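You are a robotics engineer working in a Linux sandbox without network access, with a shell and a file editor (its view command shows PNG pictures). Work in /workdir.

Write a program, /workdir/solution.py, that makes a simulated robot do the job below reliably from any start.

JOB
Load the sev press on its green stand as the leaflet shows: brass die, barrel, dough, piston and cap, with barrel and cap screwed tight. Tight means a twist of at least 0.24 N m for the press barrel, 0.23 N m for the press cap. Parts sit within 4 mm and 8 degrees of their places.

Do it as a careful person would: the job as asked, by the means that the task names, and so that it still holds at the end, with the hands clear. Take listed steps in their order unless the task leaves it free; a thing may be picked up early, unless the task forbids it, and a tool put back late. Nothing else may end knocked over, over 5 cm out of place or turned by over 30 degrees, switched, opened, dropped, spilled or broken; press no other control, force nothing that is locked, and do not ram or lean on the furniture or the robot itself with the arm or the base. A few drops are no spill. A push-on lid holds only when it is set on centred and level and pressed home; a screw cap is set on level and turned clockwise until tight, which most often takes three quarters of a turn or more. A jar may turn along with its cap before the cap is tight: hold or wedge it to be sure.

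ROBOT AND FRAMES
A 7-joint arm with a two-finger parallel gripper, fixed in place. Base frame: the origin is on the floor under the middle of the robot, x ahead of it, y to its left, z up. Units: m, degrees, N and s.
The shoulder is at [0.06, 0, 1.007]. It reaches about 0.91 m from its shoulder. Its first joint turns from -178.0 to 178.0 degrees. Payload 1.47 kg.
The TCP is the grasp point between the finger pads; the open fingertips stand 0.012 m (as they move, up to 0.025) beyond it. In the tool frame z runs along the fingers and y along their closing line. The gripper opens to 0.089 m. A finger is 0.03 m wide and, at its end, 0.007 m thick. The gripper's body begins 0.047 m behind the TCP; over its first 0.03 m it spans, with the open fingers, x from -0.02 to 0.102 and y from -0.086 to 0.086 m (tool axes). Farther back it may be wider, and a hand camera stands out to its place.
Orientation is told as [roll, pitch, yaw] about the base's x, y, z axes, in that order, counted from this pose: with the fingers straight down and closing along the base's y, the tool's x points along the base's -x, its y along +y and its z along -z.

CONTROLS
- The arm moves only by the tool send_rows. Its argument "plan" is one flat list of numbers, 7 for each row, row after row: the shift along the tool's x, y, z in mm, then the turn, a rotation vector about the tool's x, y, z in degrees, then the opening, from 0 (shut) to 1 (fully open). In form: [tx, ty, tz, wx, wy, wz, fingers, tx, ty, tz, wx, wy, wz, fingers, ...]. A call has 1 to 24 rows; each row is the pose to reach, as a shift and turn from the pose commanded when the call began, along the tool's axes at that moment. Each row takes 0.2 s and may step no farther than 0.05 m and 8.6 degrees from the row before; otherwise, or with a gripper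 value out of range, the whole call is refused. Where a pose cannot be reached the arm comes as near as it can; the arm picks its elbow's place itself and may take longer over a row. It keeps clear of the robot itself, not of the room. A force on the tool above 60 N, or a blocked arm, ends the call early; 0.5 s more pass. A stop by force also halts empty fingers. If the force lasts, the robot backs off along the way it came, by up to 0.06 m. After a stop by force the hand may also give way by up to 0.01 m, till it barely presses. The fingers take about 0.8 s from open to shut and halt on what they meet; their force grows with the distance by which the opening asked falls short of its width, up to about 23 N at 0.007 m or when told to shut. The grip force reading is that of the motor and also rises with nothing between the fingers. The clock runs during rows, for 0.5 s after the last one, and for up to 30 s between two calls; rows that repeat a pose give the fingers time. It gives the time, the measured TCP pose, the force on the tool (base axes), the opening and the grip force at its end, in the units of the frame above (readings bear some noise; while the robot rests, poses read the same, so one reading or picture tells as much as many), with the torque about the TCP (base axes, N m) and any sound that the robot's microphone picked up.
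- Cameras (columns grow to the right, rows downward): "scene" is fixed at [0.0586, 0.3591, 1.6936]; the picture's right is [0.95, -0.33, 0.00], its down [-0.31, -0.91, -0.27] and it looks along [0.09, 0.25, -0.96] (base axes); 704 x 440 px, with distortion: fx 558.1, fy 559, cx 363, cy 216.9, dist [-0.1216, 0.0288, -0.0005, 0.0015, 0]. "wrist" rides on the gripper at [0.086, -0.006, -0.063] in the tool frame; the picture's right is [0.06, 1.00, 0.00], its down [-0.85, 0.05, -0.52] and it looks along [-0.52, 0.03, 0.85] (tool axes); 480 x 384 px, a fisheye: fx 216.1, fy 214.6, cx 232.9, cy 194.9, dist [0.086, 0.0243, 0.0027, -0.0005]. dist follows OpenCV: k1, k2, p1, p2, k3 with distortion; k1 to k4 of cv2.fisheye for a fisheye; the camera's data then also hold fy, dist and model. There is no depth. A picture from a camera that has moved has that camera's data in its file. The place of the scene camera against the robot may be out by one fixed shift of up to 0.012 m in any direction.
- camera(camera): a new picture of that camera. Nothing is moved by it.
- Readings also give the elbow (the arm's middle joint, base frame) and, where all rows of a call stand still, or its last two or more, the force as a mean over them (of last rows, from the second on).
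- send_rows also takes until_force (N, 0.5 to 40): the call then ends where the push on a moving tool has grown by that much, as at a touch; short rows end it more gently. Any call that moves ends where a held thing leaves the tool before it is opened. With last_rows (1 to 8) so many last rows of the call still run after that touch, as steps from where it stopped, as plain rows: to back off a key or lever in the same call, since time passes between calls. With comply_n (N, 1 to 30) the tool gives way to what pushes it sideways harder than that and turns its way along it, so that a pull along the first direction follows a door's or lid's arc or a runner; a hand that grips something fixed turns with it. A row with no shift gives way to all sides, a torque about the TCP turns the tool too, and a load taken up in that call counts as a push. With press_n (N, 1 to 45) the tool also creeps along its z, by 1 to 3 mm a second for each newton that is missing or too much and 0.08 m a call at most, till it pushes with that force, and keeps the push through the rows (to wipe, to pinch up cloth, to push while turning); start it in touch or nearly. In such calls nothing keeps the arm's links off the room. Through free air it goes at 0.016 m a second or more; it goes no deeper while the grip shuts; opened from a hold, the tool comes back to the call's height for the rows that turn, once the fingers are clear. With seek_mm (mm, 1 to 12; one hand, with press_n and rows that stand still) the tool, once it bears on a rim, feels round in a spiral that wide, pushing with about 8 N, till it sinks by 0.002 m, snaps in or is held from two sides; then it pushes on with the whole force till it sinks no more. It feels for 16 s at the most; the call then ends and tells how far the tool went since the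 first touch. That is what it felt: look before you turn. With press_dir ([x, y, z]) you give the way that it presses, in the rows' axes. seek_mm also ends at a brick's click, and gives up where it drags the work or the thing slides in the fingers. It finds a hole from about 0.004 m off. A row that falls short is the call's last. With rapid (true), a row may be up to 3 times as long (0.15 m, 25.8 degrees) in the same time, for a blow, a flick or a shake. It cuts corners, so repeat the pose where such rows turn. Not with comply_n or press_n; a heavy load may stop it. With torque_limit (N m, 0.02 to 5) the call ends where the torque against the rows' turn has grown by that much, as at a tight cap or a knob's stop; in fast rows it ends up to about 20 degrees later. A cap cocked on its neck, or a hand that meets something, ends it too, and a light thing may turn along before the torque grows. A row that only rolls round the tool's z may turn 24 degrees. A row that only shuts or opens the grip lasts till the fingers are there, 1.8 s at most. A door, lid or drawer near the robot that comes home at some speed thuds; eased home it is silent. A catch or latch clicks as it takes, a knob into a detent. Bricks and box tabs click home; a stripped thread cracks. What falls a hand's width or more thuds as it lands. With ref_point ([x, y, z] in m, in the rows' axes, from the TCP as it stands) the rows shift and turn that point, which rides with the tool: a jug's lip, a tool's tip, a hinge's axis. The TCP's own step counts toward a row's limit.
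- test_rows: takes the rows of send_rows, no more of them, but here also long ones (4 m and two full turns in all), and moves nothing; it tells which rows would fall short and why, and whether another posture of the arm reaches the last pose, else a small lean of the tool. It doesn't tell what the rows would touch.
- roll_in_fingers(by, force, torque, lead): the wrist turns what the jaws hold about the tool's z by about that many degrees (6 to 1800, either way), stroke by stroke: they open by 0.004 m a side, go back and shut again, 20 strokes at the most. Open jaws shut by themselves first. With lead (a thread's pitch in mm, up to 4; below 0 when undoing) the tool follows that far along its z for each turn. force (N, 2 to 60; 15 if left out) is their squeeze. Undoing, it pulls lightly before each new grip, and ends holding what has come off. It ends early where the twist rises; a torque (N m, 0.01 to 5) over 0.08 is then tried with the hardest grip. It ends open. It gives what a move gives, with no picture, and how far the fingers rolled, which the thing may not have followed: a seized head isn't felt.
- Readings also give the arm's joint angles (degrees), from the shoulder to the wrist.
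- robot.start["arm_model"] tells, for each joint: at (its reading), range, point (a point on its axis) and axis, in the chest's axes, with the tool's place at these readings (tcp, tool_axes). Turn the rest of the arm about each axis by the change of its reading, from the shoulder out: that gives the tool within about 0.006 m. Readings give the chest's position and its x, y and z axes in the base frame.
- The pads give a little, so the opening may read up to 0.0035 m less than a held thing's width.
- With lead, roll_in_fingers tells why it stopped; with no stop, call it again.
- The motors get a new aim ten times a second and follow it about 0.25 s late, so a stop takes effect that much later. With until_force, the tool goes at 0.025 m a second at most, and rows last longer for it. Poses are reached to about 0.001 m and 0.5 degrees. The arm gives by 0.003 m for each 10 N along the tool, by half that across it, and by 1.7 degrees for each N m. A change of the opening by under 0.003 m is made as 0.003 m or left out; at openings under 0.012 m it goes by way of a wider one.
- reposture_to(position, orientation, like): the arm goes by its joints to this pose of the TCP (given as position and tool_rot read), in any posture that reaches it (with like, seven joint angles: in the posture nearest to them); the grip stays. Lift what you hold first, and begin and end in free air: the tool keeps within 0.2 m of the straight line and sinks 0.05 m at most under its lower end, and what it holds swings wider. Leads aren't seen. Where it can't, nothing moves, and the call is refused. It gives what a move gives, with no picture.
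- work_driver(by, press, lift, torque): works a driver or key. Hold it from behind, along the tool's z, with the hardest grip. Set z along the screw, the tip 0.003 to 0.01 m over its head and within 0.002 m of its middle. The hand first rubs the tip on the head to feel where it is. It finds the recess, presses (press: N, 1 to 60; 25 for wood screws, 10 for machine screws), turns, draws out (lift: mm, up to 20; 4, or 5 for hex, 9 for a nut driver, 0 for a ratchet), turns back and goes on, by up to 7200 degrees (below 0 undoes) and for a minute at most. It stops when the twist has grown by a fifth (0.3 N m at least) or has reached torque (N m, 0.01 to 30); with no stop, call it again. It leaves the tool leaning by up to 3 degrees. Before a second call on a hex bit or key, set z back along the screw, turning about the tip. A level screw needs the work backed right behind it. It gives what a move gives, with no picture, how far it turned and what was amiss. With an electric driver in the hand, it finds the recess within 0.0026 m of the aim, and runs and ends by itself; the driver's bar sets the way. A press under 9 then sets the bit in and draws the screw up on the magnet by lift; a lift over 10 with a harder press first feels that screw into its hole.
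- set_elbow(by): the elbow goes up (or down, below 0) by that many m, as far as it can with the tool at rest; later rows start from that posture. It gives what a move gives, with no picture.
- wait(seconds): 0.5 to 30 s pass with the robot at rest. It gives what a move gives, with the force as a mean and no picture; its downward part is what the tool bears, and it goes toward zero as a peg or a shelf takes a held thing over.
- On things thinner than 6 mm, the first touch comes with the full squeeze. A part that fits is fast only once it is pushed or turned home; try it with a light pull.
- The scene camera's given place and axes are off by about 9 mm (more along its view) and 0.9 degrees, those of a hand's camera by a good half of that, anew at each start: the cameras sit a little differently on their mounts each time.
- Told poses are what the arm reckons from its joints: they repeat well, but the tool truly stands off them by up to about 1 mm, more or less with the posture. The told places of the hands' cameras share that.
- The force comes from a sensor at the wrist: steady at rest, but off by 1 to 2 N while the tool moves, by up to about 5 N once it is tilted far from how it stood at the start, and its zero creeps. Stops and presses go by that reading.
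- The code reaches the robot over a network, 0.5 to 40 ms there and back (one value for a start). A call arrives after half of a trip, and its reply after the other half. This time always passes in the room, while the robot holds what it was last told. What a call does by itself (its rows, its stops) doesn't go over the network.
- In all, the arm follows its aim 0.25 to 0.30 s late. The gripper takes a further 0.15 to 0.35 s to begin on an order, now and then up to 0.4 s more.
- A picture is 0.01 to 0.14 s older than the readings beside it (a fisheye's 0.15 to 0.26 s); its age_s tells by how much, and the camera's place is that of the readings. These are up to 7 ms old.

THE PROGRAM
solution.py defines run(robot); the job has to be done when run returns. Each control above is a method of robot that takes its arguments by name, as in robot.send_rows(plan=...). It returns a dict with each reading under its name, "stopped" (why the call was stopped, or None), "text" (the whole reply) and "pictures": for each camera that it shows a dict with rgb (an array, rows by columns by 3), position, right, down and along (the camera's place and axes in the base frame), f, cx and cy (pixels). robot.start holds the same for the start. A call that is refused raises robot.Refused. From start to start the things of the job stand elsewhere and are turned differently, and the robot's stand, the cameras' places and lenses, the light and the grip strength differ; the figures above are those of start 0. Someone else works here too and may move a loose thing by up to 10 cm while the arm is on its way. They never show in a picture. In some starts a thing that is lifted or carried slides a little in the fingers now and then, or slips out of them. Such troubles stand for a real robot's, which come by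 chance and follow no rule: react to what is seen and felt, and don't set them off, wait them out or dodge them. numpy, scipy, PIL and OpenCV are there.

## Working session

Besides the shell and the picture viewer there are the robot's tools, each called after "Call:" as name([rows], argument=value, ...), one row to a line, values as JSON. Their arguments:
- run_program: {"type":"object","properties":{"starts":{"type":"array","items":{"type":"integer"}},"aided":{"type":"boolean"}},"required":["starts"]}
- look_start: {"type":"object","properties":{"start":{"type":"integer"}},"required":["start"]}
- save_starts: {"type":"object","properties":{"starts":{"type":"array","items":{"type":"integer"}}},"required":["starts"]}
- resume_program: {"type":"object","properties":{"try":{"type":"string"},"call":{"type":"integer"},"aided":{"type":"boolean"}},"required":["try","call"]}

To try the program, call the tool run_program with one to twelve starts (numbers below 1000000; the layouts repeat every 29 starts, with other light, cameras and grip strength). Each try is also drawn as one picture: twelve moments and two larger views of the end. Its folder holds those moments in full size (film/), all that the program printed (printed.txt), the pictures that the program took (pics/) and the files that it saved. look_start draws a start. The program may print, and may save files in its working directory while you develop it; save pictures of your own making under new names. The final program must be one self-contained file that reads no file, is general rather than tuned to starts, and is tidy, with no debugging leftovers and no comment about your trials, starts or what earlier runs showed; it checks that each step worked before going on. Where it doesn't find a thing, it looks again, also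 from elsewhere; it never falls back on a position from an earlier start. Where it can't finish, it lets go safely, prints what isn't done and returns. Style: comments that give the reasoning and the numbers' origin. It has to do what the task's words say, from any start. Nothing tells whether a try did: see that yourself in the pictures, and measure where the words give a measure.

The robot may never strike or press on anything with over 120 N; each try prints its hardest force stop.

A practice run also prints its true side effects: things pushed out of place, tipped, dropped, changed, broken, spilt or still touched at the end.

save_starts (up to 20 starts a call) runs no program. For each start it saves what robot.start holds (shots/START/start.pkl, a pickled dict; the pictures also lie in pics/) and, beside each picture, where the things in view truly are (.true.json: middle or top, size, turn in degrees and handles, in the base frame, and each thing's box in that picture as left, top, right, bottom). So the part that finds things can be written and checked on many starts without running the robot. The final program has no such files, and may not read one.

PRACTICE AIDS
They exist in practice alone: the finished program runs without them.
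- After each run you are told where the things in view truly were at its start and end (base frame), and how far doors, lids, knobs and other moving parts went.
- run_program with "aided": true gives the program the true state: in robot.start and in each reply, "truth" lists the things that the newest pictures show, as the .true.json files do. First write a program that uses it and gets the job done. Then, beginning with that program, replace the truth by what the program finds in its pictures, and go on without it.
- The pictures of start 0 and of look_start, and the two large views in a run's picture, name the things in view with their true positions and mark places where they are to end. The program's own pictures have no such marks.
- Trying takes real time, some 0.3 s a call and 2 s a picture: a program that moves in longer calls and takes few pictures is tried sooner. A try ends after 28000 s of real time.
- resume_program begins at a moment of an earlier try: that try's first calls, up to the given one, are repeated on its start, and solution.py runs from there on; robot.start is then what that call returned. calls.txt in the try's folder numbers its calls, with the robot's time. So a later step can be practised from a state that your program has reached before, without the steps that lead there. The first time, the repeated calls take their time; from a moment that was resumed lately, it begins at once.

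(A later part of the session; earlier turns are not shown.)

```bash
cd /workdir && cat src/00_head.py src/15_hand.py src/65_arm.py src/68_grips.py
```

```text
"""Load the sev press on its stand: brass die, barrel, dough, piston and cap, in that order.

Seeing. The scene camera only spots the green stand. Everything else is measured with the
hand's camera, by laying the outline of a simple model on the edges in pictures taken from
several places. The stand is measured first: it gives the set's size, the table's height
and the camera's true mounting.

Moving. Each grip is chosen so that the arm can both take the part and set it in. Ways are
checked against models of the hand, the parts, the press and the leaflet.

Checking. A part is looked at again just before it is gripped and just before it is lowered.
A touch tells whether die, barrel, dough and piston are at their heights; barrel and cap are
turned until the wrist feels the twist. A part that slips or is moved is sought and taken anew.

Units are m, degrees and N in the base frame, unless "the drawing's mm" are named: those
are sizes of the models in TUBES, which are multiplied by the set's measured scale.
"""
import contextlib
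import itertools

import cv2
import numpy as np
from scipy import ndimage
from scipy.optimize import least_squares
from scipy.spatial.transform import Rotation


# ---------------------------------------------------------------- the hand's shape

def tip_reach(width):
    """How far the fingertips stand beyond the TCP.

    They ride on swinging links, so they follow an arc from 12 mm (open) to 25 mm (shut).
    """
    return 0.025 - 0.013 * (np.clip(width, 0, OPEN) / OPEN) ** 3


def prism(near, far, step):
    """Points (m) on the solid between two rectangles, each (z, x from, to, y from, to) in mm."""
    spans = near[2] - near[1], near[4] - near[3], near[0] - far[0]
    ticks = [np.linspace(0, 1, int(np.ceil(span / step)) + 1) for span in spans]
    share = np.stack(np.meshgrid(*ticks), -1).reshape(-1, 3)
    u, v, w = share[((share == 0) | (share == 1)).any(1)].T
    z, x0, x1, y0, y1 = (np.outer(1 - w, near) + np.outer(w, far)).T
    return np.stack([x0 + u * (x1 - x0), y0 + v * (y1 - y0), z], 1) / 1000


def hand_pieces(width, grow=0):
    """The gripper's convex pieces in the tool frame, as measured in pictures of it."""
    y, tip = 500 * width, 1000 * tip_reach(width)
    sections = [((tip + grow, -15.5, 15.5, y, y + 7), (tip - 41, -15.5, 15.5, y, y + 7), 9),      # pad
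                ((tip - 9, -9, 9, y + 7, y + 13), (tip - 41, -9, 9, y + 7, y + 13), 12),          # its rib
                ((tip - 41, -14, 14, y + 2, y + 16), (tip - 68, -14, 14, y - 8, y + 40), 15),     # links
                ((tip - 68, -9, 9, y + 10, y + 40), (tip - 90, -9, 9, y + 10, y + 42), 20)]
    wider = grow * np.array([0, -1, 1, -1, 1])
    finger = [prism(near + wider, far + wider, step) for near, far, step in sections]
    body = prism((-48, -25, 25, -51, 51) + wider, (-155, -38, 38, -51, 51) + wider, 22)
    return finger + [piece * [1, -1, 1] for piece in finger] + [body]


def hand_points(width, eye):
    """Points all over gripper, camera and wrist; `eye` is the camera's place in the tool frame."""
    x, y, z = 1000 * eye
    camera = x - 16, x + 22, y - 16, y + 16
    return np.vstack(hand_pieces(width) + [
        prism((z + 3, *camera), (z - 34, *camera), 20),
        prism((z - 20, x - 20, x - 10, -6, 6), (-125, 35, 45, -6, 6), 20),       # its bracket
        prism((-82, -58, -32, -20, 20), (-120, -58, -32, -20, 20), 26),          # block on the back
        prism((-155, -35, 35, -35, 35), (-300, -38, 38, -38, 38), 36)])


# ---------------------------------------------------------------- the arm

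class Setback(Exception):
    """A step did not come out as planned; it may be tried afresh."""


class Stuck(Exception):
    """The job cannot go on."""


GUARD = 15     # N: well over the sensor's error with a load, far under what would do harm
TURN_STEP = 8  # degrees a row; the robot takes up to 8.6
# Stops that are no bump: a limit that was asked for, a slip, the robot keeping clear of itself.
HARMLESS_STOPS = ("asked", "left the tool", "near the robot's body")


class Arm:
    """The robot's controls, in terms of base-frame poses, and its latest readings."""

    def __init__(self, robot):
        self.robot = robot
        self.chain = Chain(robot.start)
        self.read(robot.start)
        self.opening = OPEN
        self.mount = np.zeros(6)
        self.wary = False  # after one bump, all moves are slow and end at a touch
        camera = robot.start["pictures"]["wrist"]
        self.eye = (camera["position"] - self.p) @ self.R
        # Things are best seen a little above the picture's middle, away from the fingers.
        self.gaze = unit(np.array(camera["along"]) - 0.1 * np.array(camera["down"])) @ self.R

    def read(self, reply):
        self.p = np.array(reply["position"], float)
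        self.R = Rotation.from_euler("xyz", reply["tool_rot"], degrees=True).as_matrix() @ FINGERS_DOWN
        self.joints = np.array(reply["joint angles"], float)
        self.width, self.squeeze = reply["grip_width"], reply["gripper_force"]
        self.force, self.torque = np.array(reply["wrist_force"]), np.array(reply["torque"])
        self.stopped = reply["stopped"] or ""

    def plan(self, P, R):
        """Rows for a list of poses. Counting from the measured pose cancels the arm's sag."""
        turns = np.degrees(rotvec(self.R.T @ R))
        for before, turn in zip(turns, turns[1:]):
            if np.linalg.norm(turn - before) > 180:  # past half a turn: keep counting on
                turn -= 360 * unit(turn)
        rows = np.column_stack([1000 * (P - self.p) @ self.R, turns,
                                np.full(len(P), np.clip(self.opening / OPEN, 0, 1))])
        return rows.ravel().tolist()

    def follow(self, P, R, **options):
        """Go through poses until they are done or the robot stops; tells whether all were done."""
        if self.wary:
            options.setdefault("until_force", GUARD)
        for first in range(0, max(len(P) - 1, 1), 23):  # calls overlap by a row
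            rows = P[first:first + 24], R[first:first + 24]
            try:
                self.read(self.robot.send_rows(plan=self.plan(*rows), **options))
            except self.robot.Refused as why:
                raise Setback("a move was refused") from why
            if self.stopped and not any(words in self.stopped for words in HARMLESS_STOPS):
                self.bumped()
            if self.stopped or not self.is_at(rows[0][-1], rows[1][-1], 0.004, 2):
                return False
        return True

    def bumped(self):
        self.wary = True
        raise Setback("the arm met something")

    def is_at(self, p, R, distance, degrees):
        return (np.linalg.norm(p - self.p) < distance
                and np.linalg.norm(rotvec(self.R.T @ R)) < np.radians(degrees))

    def can_follow(self, P, R):
        some = np.unique(np.linspace(0, len(P) - 1, 24).round().astype(int))
        try:
            return not self.robot.test_rows(plan=self.plan(P[some], R[some])).get("would fall short")
        except self.robot.Refused:
            return False

    def line(self, p, R, step, rests=0):
        """Poses along a straight line, the last one repeated for the arm to come to rest."""
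        turn = rotvec(R @ self.R.T)
        count = int(max(np.linalg.norm(p - self.p) / step, np.degrees(np.linalg.norm(turn)) / TURN_STEP)) + 1
        share = np.minimum(np.arange(1, count + rests + 1) / count, 1)[:, None]
        return self.p + share * (p - self.p), turned(share * turn) @ self.R

    def ease(self, p, R=None, step=0.012):
        """A short straight move as far as the arm reaches, repeated while it is off by 0.7 mm."""
        R = self.R if R is None else R
        for _ in range(3):
            self.follow(*self.line(p, R, step, rests=2), until_force=GUARD)
            if "force" in self.stopped:
                self.bumped()
            if self.is_at(p, R, 0.0007, 0.6):
                break

    def slide(self, p, R, step=0.012):
        """The same, to a pose that has to be reached."""
        self.ease(p, R, step)
        if not self.is_at(p, R, 0.005, 3):
            raise Setback("the arm fell short")

    def feel(self, p, force, step, R=None):
        """Go straight toward a point until a touch; returns the way that is left.

        The force reading jumps as the arm sets off, so a touch has to be felt twice.
        """
        R = self.R if R is None else R
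        touch = None
        for _ in range(6):
            if self.follow(*self.line(p, R, step), until_force=force):
                break
            if touch is not None and np.linalg.norm(self.p - touch) < 0.0015:
                break
            touch = self.p
        return np.linalg.norm(p - self.p)

    def creep(self, p, R):
        """Lower a lightly held part in short moves until it rests on something.

        A stop by force would take so slack a grip for empty fingers and upset it.
        """
        self.grip(self.opening)
        carried = self.force[2]
        for point in self.line(p, R, 0.004)[0]:
            self.follow(*self.line(point, R, 0.003, rests=3))
            if self.force[2] - carried > 1.3:
                break
        return np.linalg.norm(p - self.p)

    def play(self, way):
        """Aim 5 mm to either side along a direction and back; gives how far the tool swung.

        Holding something fixed, the arm gives instead, with about 6 N.
        """
        ends = []
        for step in (0.005, -0.01, 0.01, -0.005):
            self.follow(*self.line(self.p + step * way, self.R, 0.002, rests=2))
            ends.append(self.p @ way)
        return ends[2] - ends[1]

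    def grip(self, opening):
        self.opening = min(opening, OPEN)
        for _ in range(2):  # the robot cuts the call short if a part shifts in the fingers
            if self.follow(*self.line(self.p, self.R, 1, rests=2)):
                break

    def posture(self):
        """The joint angles that the present pose has with the elbow straight up."""
        q, strain = self.chain.solve(self.p[None], self.R[None])
        return q[0] if np.isfinite(strain[0]) and np.abs(q[0] - self.joints).max() < 120 else self.joints

    def settle_elbow(self):
        """Undo the sideways drift that the elbow gathers over many rows, the tool staying put."""
        q = self.posture()
        if np.abs(q - self.joints).max() > 35 and self.R[2, 2] < -0.5:
            told = Rotation.from_matrix(self.R @ FINGERS_DOWN).as_euler("xyz", degrees=True)
            with contextlib.suppress(self.robot.Refused):
                self.read(self.robot.reposture_to(position=self.p.tolist(), orientation=told.tolist(),
                                                  like=q.tolist()))

    def look(self):
        picture = self.robot.camera(camera="wrist")["pictures"]["wrist"]
        return View(picture, (self.p, self.R, self.width), self.mount)


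# ---------------------------------------------------------------- grips

# Width between the pads, in the drawing's mm; the piston and the cap are held by their stems.
GIRTH = {"die": 51.2, "barrel": 51.2, "dough": 42.4, "piston": 15.2, "cap": 9.2}

# Ways to hold each part, best first: (least and most slant between the fingers and the way
# down the part's axis, height of the grip on the axis, mm that the fingertips pass it by).
# The slant is also the hand's lean once the part is upright.
GRIPS = {
    "die": [(0, 30, 2, 3), (0, 20, 2, 1), (10, 20, 2, -1.5)],
    "barrel": [(50, 130, 50, 16), (50, 130, 50, 9), (0, 130, 70, 13), (50, 180, 30, 13)],
    "dough": [(0, 30, 58, 9), (40, 90, 46, 12)],
    "piston": [(0, 20, 25, 10), (0, 110, 27, 6)],
    "cap": [(40, 140, 52, 10), (40, 140, 56, 6)],
}


def girth(part):
    return GIRTH[part.kind] * part.scale / 1000


def tool_axes(fingers, closing):
    return np.stack([np.cross(closing, fingers), closing, fingers], -1)


def grips(part, most_lean):
    """Tool poses that hold a part, what speaks against each, and a name for how it holds."""
    # Rolls count from straight down for a lying part, from outward for a standing one.
    first = -UP if abs(part.axis[2]) < 0.8 else heading(bearing(part.middle))
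    first = unit(first - part.axis * (first @ part.axis))
    across = turned(np.radians(np.arange(0, 360, 10))[:, None] * part.axis) @ first
    found = []
    for rank, (least, most, height, depth) in enumerate(GRIPS[part.kind]):
        for slant, side in itertools.product(range(least, most + 1, 10), (1, -1)):
            fingers = across * np.sin(np.radians(slant)) - part.axis * np.cos(np.radians(slant))
            for R in tool_axes(fingers, side * np.cross(part.axis, across)):
                lean = angle(R[:, 2], -UP)
                if lean <= most_lean:
                    p = part.point(height) + R[:, 2] * (depth / 1000 - tip_reach(girth(part)))
                    # From the handle's side the camera cannot see where the cap's rim is.
                    blind = part.kind == "cap" and R[:, 0] @ part.axis > 0
                    cost = 0.3 * rank + lean / 60 + abs(R[2, 1]) + blind
                    found.append((p, R, cost, (rank, slant, side)))
    P, R, cost, holds = zip(*found)
    return np.array(P), np.array(R), np.array(cost), holds
```

```bash
cd /workdir && cat src/70_pilot.py src/72_hold.py dev/t49.py dev/lib.py dev/wrap.py
```

```text
# ---------------------------------------------------------------- finding ways

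AMPLE = 0.03    # a gap from which on more room brings no gain
CLUTTER = 0.02  # height of the low things that are not modelled: saucer, die rest, sweet box
LOOSE = 0.075   # height of the tallest loose part, the dough, which may have been put anywhere
AROUND = np.vstack([np.eye(3), -np.eye(3)])


class Room:
    """What is known to stand on the table."""

    def __init__(self):
        self.table = TABLE_GUESS
        self.leaflet = self.top = None
        self.press = []  # the stand and the parts fixed on it
        self.loose = {}

    def others(self, kind):
        return self.press + [part for part in self.loose.values() if part.kind != kind]

    def gap(self, points, but=None):
        """Distance of points from everything on the table but one kind of part."""
        gap = np.full(points.shape[:-1], AMPLE)
        if not self.press:
            return gap
        stand = self.press[0]
        for part in self.others(but) + [Part("legs", stand.p, stand.R, stand.scale)]:
            near = ((points - part.middle) ** 2).sum(-1) < 0.11 ** 2
            gap[near] = np.minimum(gap[near], part.distance(points[near]))
        return np.minimum(gap, self.leaflet.distance(points))


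def crowding(gap):
    """Cost of a gap: slight down to 6 mm, then steep. The models err on the large side by 4 mm."""
    cost = 0.4 * (1 - gap / AMPLE) + np.maximum(0.006 - gap, 0) / 0.002
    return np.where(gap > -0.004, cost, np.inf)


def roomy(gap, gone, flare, need):
    """Whether a way keeps the gap needed, given its gaps and the distances gone along it.

    Its ends may be tight, but from there it has to open out at the rate `flare`, and
    briskly after 0.25 m.
    """
    after, before = (flare * way + 0.1 * np.maximum(way - 0.25, 0) for way in (gone, gone[-1] - gone))
    funnel = np.minimum(gap[0] + after, gap[-1] + before)
    return (gap >= np.minimum(funnel - 0.004, need)).all()


class Pilot:
    """Takes the hand, and what it holds, about the room without touching anything."""

    def __init__(self, arm, room):
        self.arm, self.room = arm, room
        self.held = None  # the part in the fingers, in the tool's frame

    def hand(self, width=None):
        return hand_points(self.arm.width if width is None else width, self.arm.eye)

    def spread(self, P, R, q, body):
        """Base-frame points of a body that rides with the tool, followed by the forearm's."""
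        joints = self.arm.chain.forward(q)[2]
        forearm = np.linspace(joints[:, 5], joints[:, 3], 6, axis=1)[:, :, None] + 0.055 * AROUND
        return np.concatenate([P[:, None] + body @ R.transpose(0, 2, 1),
                               forearm.reshape(len(P), -1, 3)], 1)

    def cost(self, P, R, back=0, width=None, but=None):
        """How awkward tool poses are when entered straight from P + back; inf if impossible."""
        body = self.hand(width)
        total = np.zeros(len(P))
        for share in (0, 1, 0.25, 0.6) if np.any(back) else (0,):
            live = np.flatnonzero(np.isfinite(total))
            if not len(live):
                break
            at = (P + share * back)[live]
            q, strain = self.arm.chain.solve(at, R[live])
            points = self.spread(at, R[live], q, body)
            floor = np.full(points.shape[1], CLUTTER - 0.004)
            floor[:len(body)][body[:, 2] > -0.015] = -0.0045  # fingers may go down to the table
            gap = np.minimum(self.room.gap(points, but), points[..., 2] - self.room.table - floor)
            total[live] = np.maximum(total[live], strain + crowding(gap.min(1)))
        return total

    def raised(self, p, R, body, height, aside):
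        """Joints for a pose lifted until all of the body is that high, and drawn within reach."""
        lift = max(self.room.table + height - (p + body @ R.T)[:, 2].min(), 0)
        if aside and flat(away := p - 0.05 * R[:, 2] - self.room.press[0].p) > 0.03:
            p = p + aside * heading(azimuth(away))
        pulls = np.arange(-0.1, 0.2, 0.02)
        P = p + lift * UP - pulls[:, None] * heading(bearing(p))
        q, strain = self.arm.chain.solve(P, np.tile(R, (len(P), 1, 1)))
        return q[np.argmin(strain + 25 * np.abs(pulls))]

    def sketches(self, p, R, body):
        """Lists of joint angles that lead to a pose, lowest and plainest first."""
        arm = self.arm
        start, goal = arm.posture(), arm.chain.solve(p[None], R[None])[0][0]
        yield start, goal
        for height, aside in itertools.product((0.11, 0.16, 0.22, 0.27, 0.33),
                                               (0, 0.05) if self.room.press else (0,)):
            up, over = (self.raised(*pose, body, height, aside) for pose in ((arm.p, arm.R), (p, R)))
            yield start, up, over, goal
        # Behind the press, at full stretch, the arm can only rise once it has swung sideways.
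        swings = np.outer((0, 8, -8, 15, -15), np.eye(7)[0])
        for first, last in itertools.product(swings, swings):
            yield start, start + first, up + first, over + last, goal + last, goal

    def routes(self, p, R):
        """Clear ways to a pose. Blending joint angles keeps them within reach."""
        body = np.vstack([self.hand()] + ([self.held.skin()] if self.held else []))
        for flare, stops in ((flare, stops) for flare in (0.1, 0.01) for stops in self.sketches(p, R, body)):
            q = np.vstack([np.linspace(a, b, int(np.abs(b - a).max() / 2) + 2)
                           for a, b in zip(stops, stops[1:])])
            P, axes = self.arm.chain.forward(q)[:2]
            points = self.spread(P, axes, q, body)
            gone = np.r_[0, np.linalg.norm(np.diff(points, axis=0), axis=2).max(1).cumsum()]
            if (roomy(points[..., 2].min(1) - self.room.table, gone, flare, LOOSE)
                    and roomy(self.room.gap(points).min(1), gone, flare, 0.02)):
                yield self.paced(q, P, axes, p)

    def paced(self, q, P, axes, p):
        """Rows along a finely sampled way, ending at rest exactly at its goal."""
        shifts = np.linalg.norm(np.diff(P, axis=0), axis=1) / (0.02 if self.held else 0.03)
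        turns = np.degrees(np.linalg.norm(rotvec(axes[1:] @ axes[:-1].transpose(0, 2, 1)), axis=1))
        rows = np.r_[0, np.maximum(np.maximum(shifts, turns / (TURN_STEP - 0.5)), 1e-6).cumsum()]
        count = int(rows[-1]) + 1
        share = np.minimum(np.arange(1, count + 3) / count, 1)
        paced = np.column_stack([np.interp(share * rows[-1], rows, joint) for joint in q.T])
        way, axes = self.arm.chain.forward(paced)[:2]
        return way + np.outer(1 - share, self.arm.p - P[0]) + np.outer(share, p - P[-1]), axes

    def travel(self, P, R, cost, back=0):
        """Go to P + back of the cheapest pose that can be reached; returns its index."""
        arm = self.arm
        if self.room.gap(arm.p + self.hand() @ arm.R.T).min() >= AMPLE and not self.held:
            arm.settle_elbow()
        starts = P + back
        for index in np.argsort(cost)[:min(12, np.isfinite(cost).sum())]:
            for _ in range(3):  # a move may be cut short with nothing amiss
                clear = ((places, axes) for places, axes in self.routes(starts[index], R[index])
                         if arm.can_follow(np.r_[places, P[index, None]], np.r_[axes, R[index, None]]))
                way = next(clear, None)
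                if way is None:
                    break
                arrived = arm.follow(*way)
                self.check_hold()
                if arrived:
                    return index
                if np.linalg.norm(arm.force) > GUARD:  # held off, though too gently for the robot's own stop
                    arm.bumped()
        raise Setback("no clear way was found")

    def swivel(self, p, R):
        """Turn the hand on the spot, whichever way round its joints allow."""
        arm = self.arm
        q = np.linspace(arm.posture(), arm.chain.solve(p[None], R[None])[0][0], 100)
        axes = self.paced(q, *arm.chain.forward(q)[:2], p)[1]
        arm.follow(np.linspace(arm.p, p, len(axes)), axes)
        arm.slide(p, R)

    def open_hand(self):
        """Open empty fingers as wide as there is room for; their links swing out with them."""
        arm = self.arm
        if self.held is None and arm.width < OPEN - 0.002:
            widths = np.linspace(OPEN, arm.width, 8)
            gaps = [self.room.gap(arm.p + self.hand(width) @ arm.R.T).min() for width in widths]
            arm.grip(widths[np.minimum(gaps, 0.006).round(3).argmax()])

    def look_from(self, p, R):
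        """A picture from a pose, or from the nearest one within reach."""
        pulls = np.arange(-0.2, 0.3, 0.02)
        P, R = p - pulls[:, None] * heading(bearing(p)), np.tile(R, (len(pulls), 1, 1))
        self.travel(P, R, self.cost(P, R) + 50 * np.abs(pulls))
        self.open_hand()
        return self.arm.look()

    def overview(self, centre):
        """Five pictures from above the leaflet's height that cover 0.35 m round a point."""
        views = []
        for ahead, left, lean in ((-0.17, -0.08, 10), (-0.04, -0.13, 25), (-0.04, 0.03, 25),
                                  (-0.04, 0.19, 25), (-0.17, 0.12, 10)):
            p = at_height(centre + rot(UP, bearing(centre)) @ [ahead, left, 0], self.room.table + 0.31)
            views.append(self.look_from(p, attitude(bearing(centre), lean, bearing(centre))))
        return views

    def close_views(self, part):
        """Two pictures of a place from about 0.2 m, their lines of sight well apart."""
        arm, out = self.arm, bearing(part.middle)
        choices = np.array(list(itertools.product((0.2, 0.25, 0.31), (0, 15, 30, 45), range(-140, 141, 20))))
        R = np.array([attitude(out + side, lean, out) for _, lean, side in choices])
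        sights = R @ arm.gaze
        eyes = part.middle - choices[:, :1] * sights
        P = eyes - R @ arm.eye
        cost = self.cost(P, R) + choices @ [8, 0.005, 0] + angle(sights, -UP) / 100
        lines = np.linspace(part.middle, eyes, 12, axis=1)[:, 3:]
        cost += 2 * (1 - self.room.gap(lines, part.kind).min(1) / AMPLE)
        cost[self.room.gap(P[:, None] + self.hand(OPEN) @ R.transpose(0, 2, 1)).min(1) < 0.02] = np.inf
        views = []
        for _ in range(2):
            turn = np.abs(choices[:, 2] - wrap(camera_side(arm.R) - bearing(arm.p)))
            index = self.travel(P, R, cost + turn / 1000)
            self.open_hand()
            views.append(arm.look())
            cost += np.maximum(40 - angle(sights, sights[index]), 0) / 10
        return views

    def check_hold(self):
        """Raise a setback if the part that should be held is gone."""
        if self.held is None:
            return
        # Fingers told to shut close up when they lose a part; on dough they only go slack.
        give = 0.012 if self.held.kind == "dough" else 0.005
        if self.arm.width < girth(self.held) - give or self.arm.squeeze < 0.8:
            self.held = None
            raise Setback("it slipped out of the fingers")


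# ---------------------------------------------------------------- watching a held part

class Watch:
    """Follows a part's slides in the fingers with the hand's camera.

    Its place is best known when it has just been gripped, so only changes from the picture
    taken then are used. That cancels the errors of the camera and of the model.
    """

    def __init__(self, arm, held, others):
        self.arm, self.others = arm, others
        self.gripped = self.seen = held
        self.pads = (tip_reach(arm.width) - 0.012) * UP
        view = self.look()
        self.seen, self.clearness = self.settle(self.settle(held, view)[0], view)
        if np.linalg.norm(self.seen.p - held.p) > 0.005 or self.clearness < 0.45:
            self.seen, self.clearness = held, 0.5  # half hidden, or off by more than those errors
        self.first = self.seen

    def look(self):
        view = self.arm.look()
        if self.seen.kind == "dough":
            view.flatten(self.arm.width / girth(self.seen))
        return view

    def rate(self, part, view, shifts=np.zeros((1, 3))):
        return agreement(part.carried(self.arm.p, self.arm.R), shifts @ self.arm.R.T, view, self.others)

    def settle(self, guess, view):
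        """The fit nearest to a guess, and how well it agrees with the picture."""
        def slid(x):  # between flat pads it can only slide along them, pivot and spin
            return guess.moved(x[:3], turned(x[3] * Y) @ turned(x[4] * guess.axis), self.pads)

        part = slid(fit(lambda x: slid(x).carried(self.arm.p, self.arm.R),
                        [0.002, 0.0005, 0.002, 0.03, 0.1], [view], self.others, (8, 5, 3, 2, 1.5)))
        return part, self.rate(part, view)[0]

    def search(self, view):
        """The best fit among slides of up to 14 mm and 36 degrees; small ones are likelier."""
        steps = np.arange(-14, 15) / 1000
        shifts = np.array(list(itertools.product(steps, [0], steps)))
        guesses = []
        for pivot in range(-36, 37, 3):
            part = self.first.moved(0, rot(Y, pivot), self.pads)
            scores = self.rate(part, view, shifts) - 8 * np.linalg.norm(shifts, axis=1) - abs(pivot) / 200
            guesses.append((scores.max(), part.moved(shifts[scores.argmax()])))
        return self.settle(max(guesses, key=lambda pair: pair[0])[1], view)

    def upturn(self):
        """Count the part's other end as its foot from now on."""
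        self.gripped, self.first, self.seen = map(Part.upturned, (self.gripped, self.first, self.seen))

    def slide(self):
        """The part's new place in the fingers, or None if it has not moved since the last look."""
        view = self.look()
        part, clearness = self.settle(self.seen, view)
        if clearness < max(self.clearness - 0.08, 0.45):
            other = self.search(view)
            if other[1] > clearness + 0.06:
                part, clearness = other
        if clearness < 0.35:
            if part.kind == "cap":  # only the cap would fall off the press if let go askew
                raise Setback("it cannot be made out in the fingers")
            return None
        # One picture is good to about 1.5 mm and 4 degrees.
        if np.linalg.norm(part.p - self.seen.p) < 0.0015 and angle(part.axis, self.seen.axis) < 4:
            return None
        self.seen = part
        return self.gripped.moved(part.p - self.first.p, part.R @ self.first.R.T, self.gripped.p)
from lib import *
run='047_start200'
V=pickle.load(open('runs/'+run+'/views.pkl','rb')); sn=pickle.load(open('runs/'+run+'/snaps.pkl','rb')); print({k:v['at'] for k,v in sn.items()})
print([(i,c['n'],c['tag']) for i,c in enumerate(V)][40:48])
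j=job_at(run,[k for k in sn if 307<=k<312][0]); bar=j.room.press[1]; print('barrel',bar.p,bar.point(99.5),bar.scale, 'eye',j.arm.eye)
def rep(p,R):
    H=j.pilot.hand(OPEN); g=j.room.gap(p+H@R.T); i=g.argmin()
    rim=bar.point(99.5)+np.array([heading(a) for a in range(0,360,5)])*0.0253*bar.scale; L=(rim-p)@R
    k=np.linalg.norm(L-H[i],axis=1).argmin()
    return '%s gap %.1f hand pt %s rim pt %s rim centre %s'%(p,1000*g[i],(1000*H[i]).round(),(1000*L[k]).round(),(1000*L.mean(0)).round())
print('after stop',rep(j.arm.p,j.arm.R), j.arm.R[:,2], camera_side(j.arm.R))
c=V[45]; print('pregrasp',rep(c['tp'],c['tR']), c['tR'][:,2], camera_side(c['tR']))
for p in ([0.4546, 0.4867, 0.8625],[0.4612, 0.4851, 0.864],[0.4642, 0.4844, 0.8648]): print(rep(np.array(p),c['tR']))
for k in (42,44):
    a=j.arm; a.p,a.R=V[k]['tp'],V[k]['tR']; a.joints=a.chain.solve(a.p[None],a.R[None])[0][0]
    W=next(j.pilot.routes(c['tp'],c['tR'])); print('route from',k,a.p,camera_side(a.R))
    for p,R in zip(*W): print('  ',rep(p,R),round(camera_side(R)))
import sys,pickle,glob,time,os
sys.path.insert(0,'/workdir/dev')
from sheet import sheet
exec(''.join(open(f).read() for f in sorted(glob.glob('/workdir/src/*.py'))))
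np.set_printoptions(precision=4,suppress=True,linewidth=180)
def load(d,most=None):
    V=pickle.load(open(d+'/views.pkl','rb')); T={}; out=[]
    for c in V[:most]:
        if c['rgb'].ndim<3: c['rgb']=cv2.imdecode(c['rgb'],1)
        v=View(c,(c['tp'],c['tR'],c['w']) if 'tp' in c and c['model']=='fisheye' else None,V[-1].get('mount',np.zeros(6))); v.tag=c['tag']; out.append(v)
        for t in c.get('truth') or []: T.setdefault(t['name'],t)
    return out,T
def draw(v,parts,centre=None,half=80,zoom=3,mask=False,dots=True):
    im=v.rgb.astype(np.uint8)[...,::-1].copy()
    if mask: im[v.clear<0.5,2]=140
    c=v.project(parts[0].point(TUBES[parts[0].kind][-1][1]*0.6) if centre is None else centre) if half else np.array([240,192])
    hx,hy=(half,half) if half else (240,192)
    M=np.array([[zoom,0,-(c[0]-hx)*zoom],[0,zoom,-(c[1]-hy)*zoom]],float)
    im=cv2.warpAffine(im,M,(int(2*hx*zoom),int(2*hy*zoom)),flags=cv2.INTER_CUBIC)
    for p in parts if dots else []:
        _,uv,_=sighted(p,v,[q for q in parts if q is not p])
        for u in uv: cv2.circle(im,tuple(np.round((M@np.r_[u,1])*4).astype(int)),3,(255,0,255),-1,cv2.LINE_AA,2)
    return im
NAMES={'die':'brass sev die','barrel':'press barrel','dough':'gram flour dough','piston':'press piston','cap':'press cap'}
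def job_at(run,n):
    d='/workdir/runs/'+run; s=pickle.load(open(d+'/snaps.pkl','rb'))[n]
    class Rb: start=pickle.load(open(d+'/cal.pkl','rb'))[5]
    j=Job(Rb()); r=j.room; j.todo=s['todo']; r.press=[Part(*p) for p in s['press']]; j.stand=r.press[0]; r.table=j.stand.p[2]
    r.loose={p[0]:Part(*p) for p in s['loose']}; j.arm.mount=s['mount']; j.pilot.held=s['held'] and Part(*s['held']); r.leaflet=Leaflet(*s['leaflet'])
    c=[c for c in pickle.load(open(d+'/views.pkl','rb')) if c['n']<=n][-1]; a=j.arm; a.p,a.R,a.width=s.get('pose') or (c['tp'],c['tR'],c['w']); a.joints=a.chain.solve(a.p[None],a.R[None])[0][0]
    return j


# ======== development logging (not part of the final program)
import builtins, pickle, time, sys, traceback
np.set_printoptions(precision=4, suppress=True, linewidth=200)
_LOG = open('log.txt', 'w'); _S = dict(n=0, t=0, views=[], T={}, job=None, depth=0)
_N = {'die':'brass sev die','barrel':'press barrel','dough':'gram flour dough','piston':'press piston','cap':'press cap','steel die':'steel gathiya die'}
def _say(*a): builtins.print('%3d %4.0f' % (_S['n'], _S['t']), *a, file=_LOG, flush=True)
def print(*a): builtins.print(*a); _say('PRINT', *a)
class _Robot:
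    def __init__(s, r): s.r = r; s.start = r.start; s.Refused = r.Refused
    def __getattr__(s, name):
        f = getattr(s.r, name)
        def g(**kw):
            try: o = f(**kw)
            except s.Refused as e: _say('REFUSED', name, str(e)[:200]); raise
            finally: _S['n'] += 1
            _S['t'] = o.get('t', _S['t'])
            if name == 'camera':
                _S['T'] = {t['name']: t for t in o.get('truth') or []}; a = _S['job'].arm
                c = dict(o['pictures'][kw['camera']]); c.update(tag=sys._getframe(2).f_code.co_name, tp=a.p, tR=a.R, w=a.width, truth=o.get('truth'), mount=a.mount, n=_S['n'])
                h = _S['job'].pilot.held; c['held'] = h and (h.kind, h.p, h.R, h.scale)
                _S['views'].append(c)
            elif name == 'test_rows':
                if o.get('would fall short'): _say('  test', o['would fall short'][:140])
            else:
                sh = [v for k, v in o.items() if 'reach' in k]
                if o['stopped'] or sh or 'sound' in o['text'] or 'heard' in o['text']:
                    _say('  stop', (o['stopped'] or '')[11:(60 if 'blocked' not in (o['stopped'] or '') else 90)], str(sh)[:130] if sh else '', o['position'], 'F', o['wrist_force'], 'Tz', o['torque'][2], 'w', o['grip_width'], o['gripper_force'], {k: v for k, v in o.items() if 'sound' in k or 'heard' in k} or '', o['joint angles'] if sh or 'blocked' in (o['stopped'] or '') else '')
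            return o
        return g
def _cmp(part):
    if part is None: return 'None'
    t = _S['T'].get(_N[part.kind])
    return '%s %s tilt %.0f ' % (part.kind, part.middle.round(3), angle(part.axis, UP)) + ('err %s true tilt %s' % ((1000 * (part.middle - t['centre'])).round(1), t['tilt']) if t else '')
_CODES = [f.__code__ for f in vars(Job).values() if hasattr(f, '__code__')]
def _after(cls, name, note):
    f = getattr(cls, name)
    def g(self, *a, **k):
        t0 = time.process_time(); r = f(self, *a, **k); _say(name, note(self, r, *a), '(%.0fs)' % (time.process_time() - t0) if time.process_time() - t0 > 3 else ''); return r
    setattr(cls, name, g)
_after(Job, 'measure_stand', lambda j, r, g: (r, j.stand and j.stand.p, j.stand and round(float(j.stand.scale), 3), j.stand and round(float(flat(j.stand.p - SHOULDER)), 3)))
_after(Job, 'take_stock', lambda j, r, *a: '; '.join('%s %s %.0f' % (k, p.middle.round(3), angle(p.axis, UP)) for k, p in j.room.loose.items()) + ' bare %d' % (j.room.top.width > 0.03).sum())
_after(Job, 'locate', lambda j, r, k: _cmp(j.room.loose[k]) + ' sup %.2f v%d' % (support(j.room.loose[k], r, j.room.others(k)), len(_S['views']) - 1))
_after(Job, 'choose_grip', lambda j, r, p, m: 'cost %.2f slant %.0f lean %.0f cam %.2f open %.3f' % (r[2].min(), angle(r[1][r[2].argmin()][:, 2], -p.axis), angle(r[1][r[2].argmin()][:, 2], -UP), r[1][r[2].argmin()][:, 0] @ p.axis, r[3]))
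_after(Watch, 'slide', lambda w, r: '%s %s w %.4f %.1f v%d %s' % ('SLID %.1f' % (1000 * np.linalg.norm(r.p - w.gripped.p)) if r else 'same', _cmp((r or _S['job'].pilot.held).carried(w.arm.p, w.arm.R)), w.arm.width, w.arm.squeeze, len(_S['views']) - 1, _S.pop('fit', '')))
_after(Job, 'held_foot', lambda j, r: round(float(r), 1))
_play = Arm.play
def _p(a, way):
    f, p0, F0, L = a.follow, a.p, a.force, []
    def g(*x, **k): r = f(*x, **k); L.append('%.1f/%.1fN' % (1000 * (a.p - p0) @ way, (a.force - F0) @ way)); return r
    a.follow = g
    try: r = _play(a, way)
    finally: del a.follow
    _say('play %.1f' % (1000 * r), *L, 'dz %.1f' % (1000 * (a.p - p0)[2])); return r
Arm.play = _p
_settle = Watch.settle
def _s(self, *a):
    r = _settle(self, *a); _S['fit'] = _S.get('fit', '') + ' %.2f' % r[1]; return r
Watch.settle = _s
_after(Job, 'pick', lambda j, r, k: 'w %.4f %.1f v%d %s' % (j.arm.width, j.arm.squeeze, len(_S['views']) - 1, _S.pop('fit', '')))
_after(Job, 'squeeze_gently', lambda j, r, w: (round(w, 4), j.arm.opening, j.arm.width, j.arm.squeeze))
_after(Job, 'probe', lambda j, r, h, l, *a: (r and round(float(r), 1), l))
_after(Job, 'sight_on_press', lambda j, r, k: _cmp(r) + (' foot %.1f' % j.drawn_height(r.p) if r else '') + ' v%d' % (len(_S['views']) - 1))
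_after(Job, 'tighten', lambda j, r, *a: np.round(r, 2))
_after(Job, 'screw', lambda j, r, p: r)
_after(Job, 'put_down', lambda j, r: '')
def _trace(frame, event, arg):
    n = frame.f_code.co_name
    if event == 'return' and n in ('sight_held', 'set_in', 'screw', 'tighten', 'pick', 'sight_on_press', 'measure_stand'):
        L = frame.f_locals
        if n == 'sight_held': _S['fit'] = 'sup %.2f d %s %.1f%s' % (arg[1], (1000 * (arg[0].p - L['held'].p)).round(1), angle(arg[0].axis, L['held'].axis), ' multi' * ('other' in L))
        else: _say('   ', n, {k: np.round(L[k], 3).tolist() for k in ('foot', 'sunk', 'along', 'across', 'total', 'stalls', 'twists', 'zero', 'short', 'share') if k in L})
_init = Job.__init__
def _i(self, robot): _init(self, robot); _S['job'] = self
Job.__init__ = _i
def _snap(name):
    f = getattr(Job, name)
    def g(self, *a, **k):
        r = self.room; P = lambda p: p and (p.kind, p.p, p.R, p.scale)
        _S.setdefault('snaps', {})[_S['n']] = dict(at=name, todo=list(self.todo), press=[P(p) for p in r.press], loose=[P(p) for p in r.loose.values()], top=vars(r.top), mount=self.arm.mount, held=P(self.pilot.held), opening=self.arm.opening, pose=(self.arm.p, self.arm.R, self.arm.width), taken=[P(p) for p in self.taken], watch=self.watch and (P(self.watch.gripped), P(self.watch.seen), P(self.watch.first), self.watch.pads, self.watch.clearness), leaflet=(r.leaflet.foot, azimuth(r.leaflet.axes[:, 0])))
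        return f(self, *a, **k)
    setattr(Job, name, g)
for _n in ('pick', 'set_in', 'screwed_on'): _snap(_n)
_RESUME = None
def _restore(j):
    s = _RESUME['snap']; r = j.room; j.arm.read(_S['now']); j.todo = s['todo']; r.press = [Part(*p) for p in s['press']]; j.stand = r.press[0]; r.table = j.stand.p[2]
    r.loose = {p[0]: Part(*p) for p in s['loose']}; r.top = Tabletop.__new__(Tabletop); vars(r.top).update(s['top']); j.arm.mount = s['mount']; j.pilot.held = s['held'] and Part(*s['held']); j.arm.opening = s['opening']; j.taken = [Part(*p) for p in s['taken']]; r.leaflet = Leaflet(*s['leaflet'])
    if s.get('watch'):
        w = j.watch = Watch.__new__(Watch); w.arm, w.others = j.arm, r.press; w.gripped, w.seen, w.first = (Part(*p) for p in s['watch'][:3]); w.pads, w.clearness = s['watch'][3:]
    for name in {'pick': (), 'set_in': ('free_hand', 'pick'), 'screwed_on': ('pick', 'set_in')}[s['at']]:
        setattr(j, name, lambda *a, name=name: delattr(j, name))
_run = run
def run(robot):
    mon = sys.monitoring; mon.use_tool_id(4, 'dev'); mon.register_callback(4, mon.events.PY_RETURN, lambda code, off, val: _trace(sys._getframe(1), 'return', val))
    for f in _CODES: mon.set_local_events(4, f, mon.events.PY_RETURN)
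    robot = _Robot(robot)
    if _RESUME: _S['now'], robot.start, _S['n'], Job.find_stand = robot.start, _RESUME['start'], _RESUME['n'], _restore
    try: _run(robot)
    except Exception: _say(traceback.format_exc()); raise
    finally:
        j = _S['job']; _say('cpu %.0f pics %d' % (time.process_time(), len(_S['views'])))
        for c in _S['views']: c['rgb'] = cv2.imencode('.png', np.asarray(c['rgb'], np.uint8))[1]
        pickle.dump(_S['views'], open('views.pkl', 'wb'))
        if j.stand: pickle.dump((j.stand.p, j.stand.scale, j.arm.mount, j.room.leaflet.foot, azimuth(j.room.leaflet.axes[:, 0]), {k: v for k, v in robot.start.items()}), open('cal.pkl', 'wb'))
        pickle.dump(_S.get('snaps'), open('snaps.pkl', 'wb'))
```

```bash
cd /workdir && ls runs | tail -30; ls runs/048_start200; cat runs/048_start200/printed.txt | cut -c1-220 | head -80
```

```text
046_start204
046_start205
046_start206
046_start207
046_start208
046_start209
046_start210
046_start211
047_start200
047_start229
047_start84
048_start200
048_start81
048_start82
048_start83
048_start84
048_start85
048_start86
048_start87
048_start88
048_start89
048_start90
048_start91
049_start86
050_start86
051_start86
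052_start86
053_start86
054_start86
055_start86
cal.pkl
calls.txt
film
film.png
log.txt
pics
printed.txt
snaps.pkl
solution.py
views.pkl
die: done
barrel: done
dough: it slipped out of the fingers
dough: done
piston: done
cap: something is in the fingers' way
cap: something is in the fingers' way
cap: something is in the fingers' way
cap: something is in the fingers' way
cap: something is in the fingers' way
Stopped at the cap: something is in the fingers' way. Not done: cap.
```

```bash
cd /workdir && grep -n "piston: done" runs/048_start200/log.txt; sed -n '/piston: done/,$p' runs/048_start200/log.txt | cut -c1-240 | head -40; tail -5 runs/048_start200/calls.txt | cut -c1-200; ls runs/048_start200/film
```

```text
74:287  496 PRINT piston: done
287  496 PRINT piston: done
293  504 locate cap [0.454 0.488 0.76 ] tilt 106 err [-0.  -0.2 -1.1] true tilt 106 sup 0.62 v43 
293  504 choose_grip cost 0.54 slant 100 lean 6 cam -0.98 open 0.022 
298  514   stop row 18: the force on the tool changed by as much   [0.4479, 0.4903, 0.7867] F [-0.7, 0.3, 0.1] Tz -0.02 w 0.022 0.0  
299  515   stop row 3: the force on the tool changed by as much a  [0.4479, 0.4901, 0.7868] F [-0.7, 0.7, 0.1] Tz -0.03 w 0.022 0.1  
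302  521 PRINT cap: something is in the fingers' way
319  538 take_stock steel die [0.228 0.429 0.762] 1; cap [0.454 0.488 0.761] 107 bare 5574 (7s)
325  554 locate cap [0.454 0.488 0.76 ] tilt 106 err [-0.1  0.  -0.6] true tilt 106 sup 0.63 v51 (8s)
325  554 choose_grip cost 0.51 slant 100 lean 6 cam -0.98 open 0.022 
330  565   stop row 18: the force on the tool changed by as much   [0.447, 0.4904, 0.7868] F [-0.6, 1.0, 0.9] Tz -0.05 w 0.0224 0.0  
331  566   stop row 3: the force on the tool changed by as much a  [0.447, 0.4904, 0.787] F [-0.3, 1.5, 0.4] Tz -0.03 w 0.0224 0.1  
334  572 PRINT cap: something is in the fingers' way
351  589 take_stock steel die [0.228 0.43  0.762] 1; cap [0.454 0.488 0.76 ] 107 bare 5569 (6s)
357  604 locate cap [0.454 0.488 0.761] tilt 106 err [ 0.2 -0.  -0.4] true tilt 106 sup 0.63 v59 (7s)
357  604 choose_grip cost 0.50 slant 100 lean 6 cam -0.98 open 0.022 
362  615   stop row 18: the force on the tool changed by as much   [0.4479, 0.4898, 0.7871] F [-0.5, 0.9, 0.0] Tz -0.03 w 0.022 0.0  
363  616   stop row 3: the force on the tool changed by as much a  [0.4481, 0.4902, 0.7869] F [-0.3, 0.9, 0.1] Tz -0.01 w 0.022 0.1  
365  621 PRINT cap: something is in the fingers' way
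383  639 take_stock steel die [0.228 0.429 0.762] 1; cap [0.454 0.488 0.76 ] 107 bare 5527 (6s)
389  654 locate cap [0.454 0.488 0.761] tilt 106 err [-0.1  0.2 -0.4] true tilt 106 sup 0.63 v67 (7s)
389  654 choose_grip cost 0.51 slant 100 lean 6 cam -0.98 open 0.022 
394  664   stop row 19: the force on the tool changed by as much   [0.447, 0.4917, 0.7838] F [-0.4, 3.0, -1.1] Tz -0.05 w 0.0216 0.1  
395  666   stop row 3: the force on the tool changed by as much a  [0.447, 0.4917, 0.7834] F [0.3, 2.4, -0.1] Tz -0.01 w 0.022 0.0  
397  670 PRINT cap: something is in the fingers' way
414  687 take_stock steel die [0.228 0.429 0.762] 1; cap [0.454 0.488 0.761] 107 bare 5606 (6s)
420  703 locate cap [0.454 0.488 0.76 ] tilt 106 err [-0.2 -0.  -1. ] true tilt 106 sup 0.62 v75 (6s)
420  703 choose_grip cost 0.51 slant 100 lean 6 cam -0.98 open 0.022 
425  713   stop row 18: the force on the tool changed by as much   [0.448, 0.4909, 0.7858] F [-0.5, 1.3, -0.8] Tz -0.04 w 0.0216 0.1  
426  714   stop row 3: the force on the tool changed by as much a  [0.4478, 0.491, 0.7851] F [0.2, 3.0, -0.9] Tz -0.05 w 0.0211 0.0  
428  719 PRINT cap: something is in the fingers' way
428  719 PRINT Stopped at the cap: something is in the fingers' way. Not done: cap.
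433  727 cpu 69 pics 78
429 720.4 s send_rows
430 720.5 s test_rows
431 724.9 s send_rows
432 726.6 s send_rows
433 726.6 s camera
00_0s.png
01_23s.png
02_66s.png
03_92s.png
04_130s.png
05_162s.png
06_236s.png
07_300s.png
08_419s.png
09_520s.png
10_685s.png
11_727s.png
```

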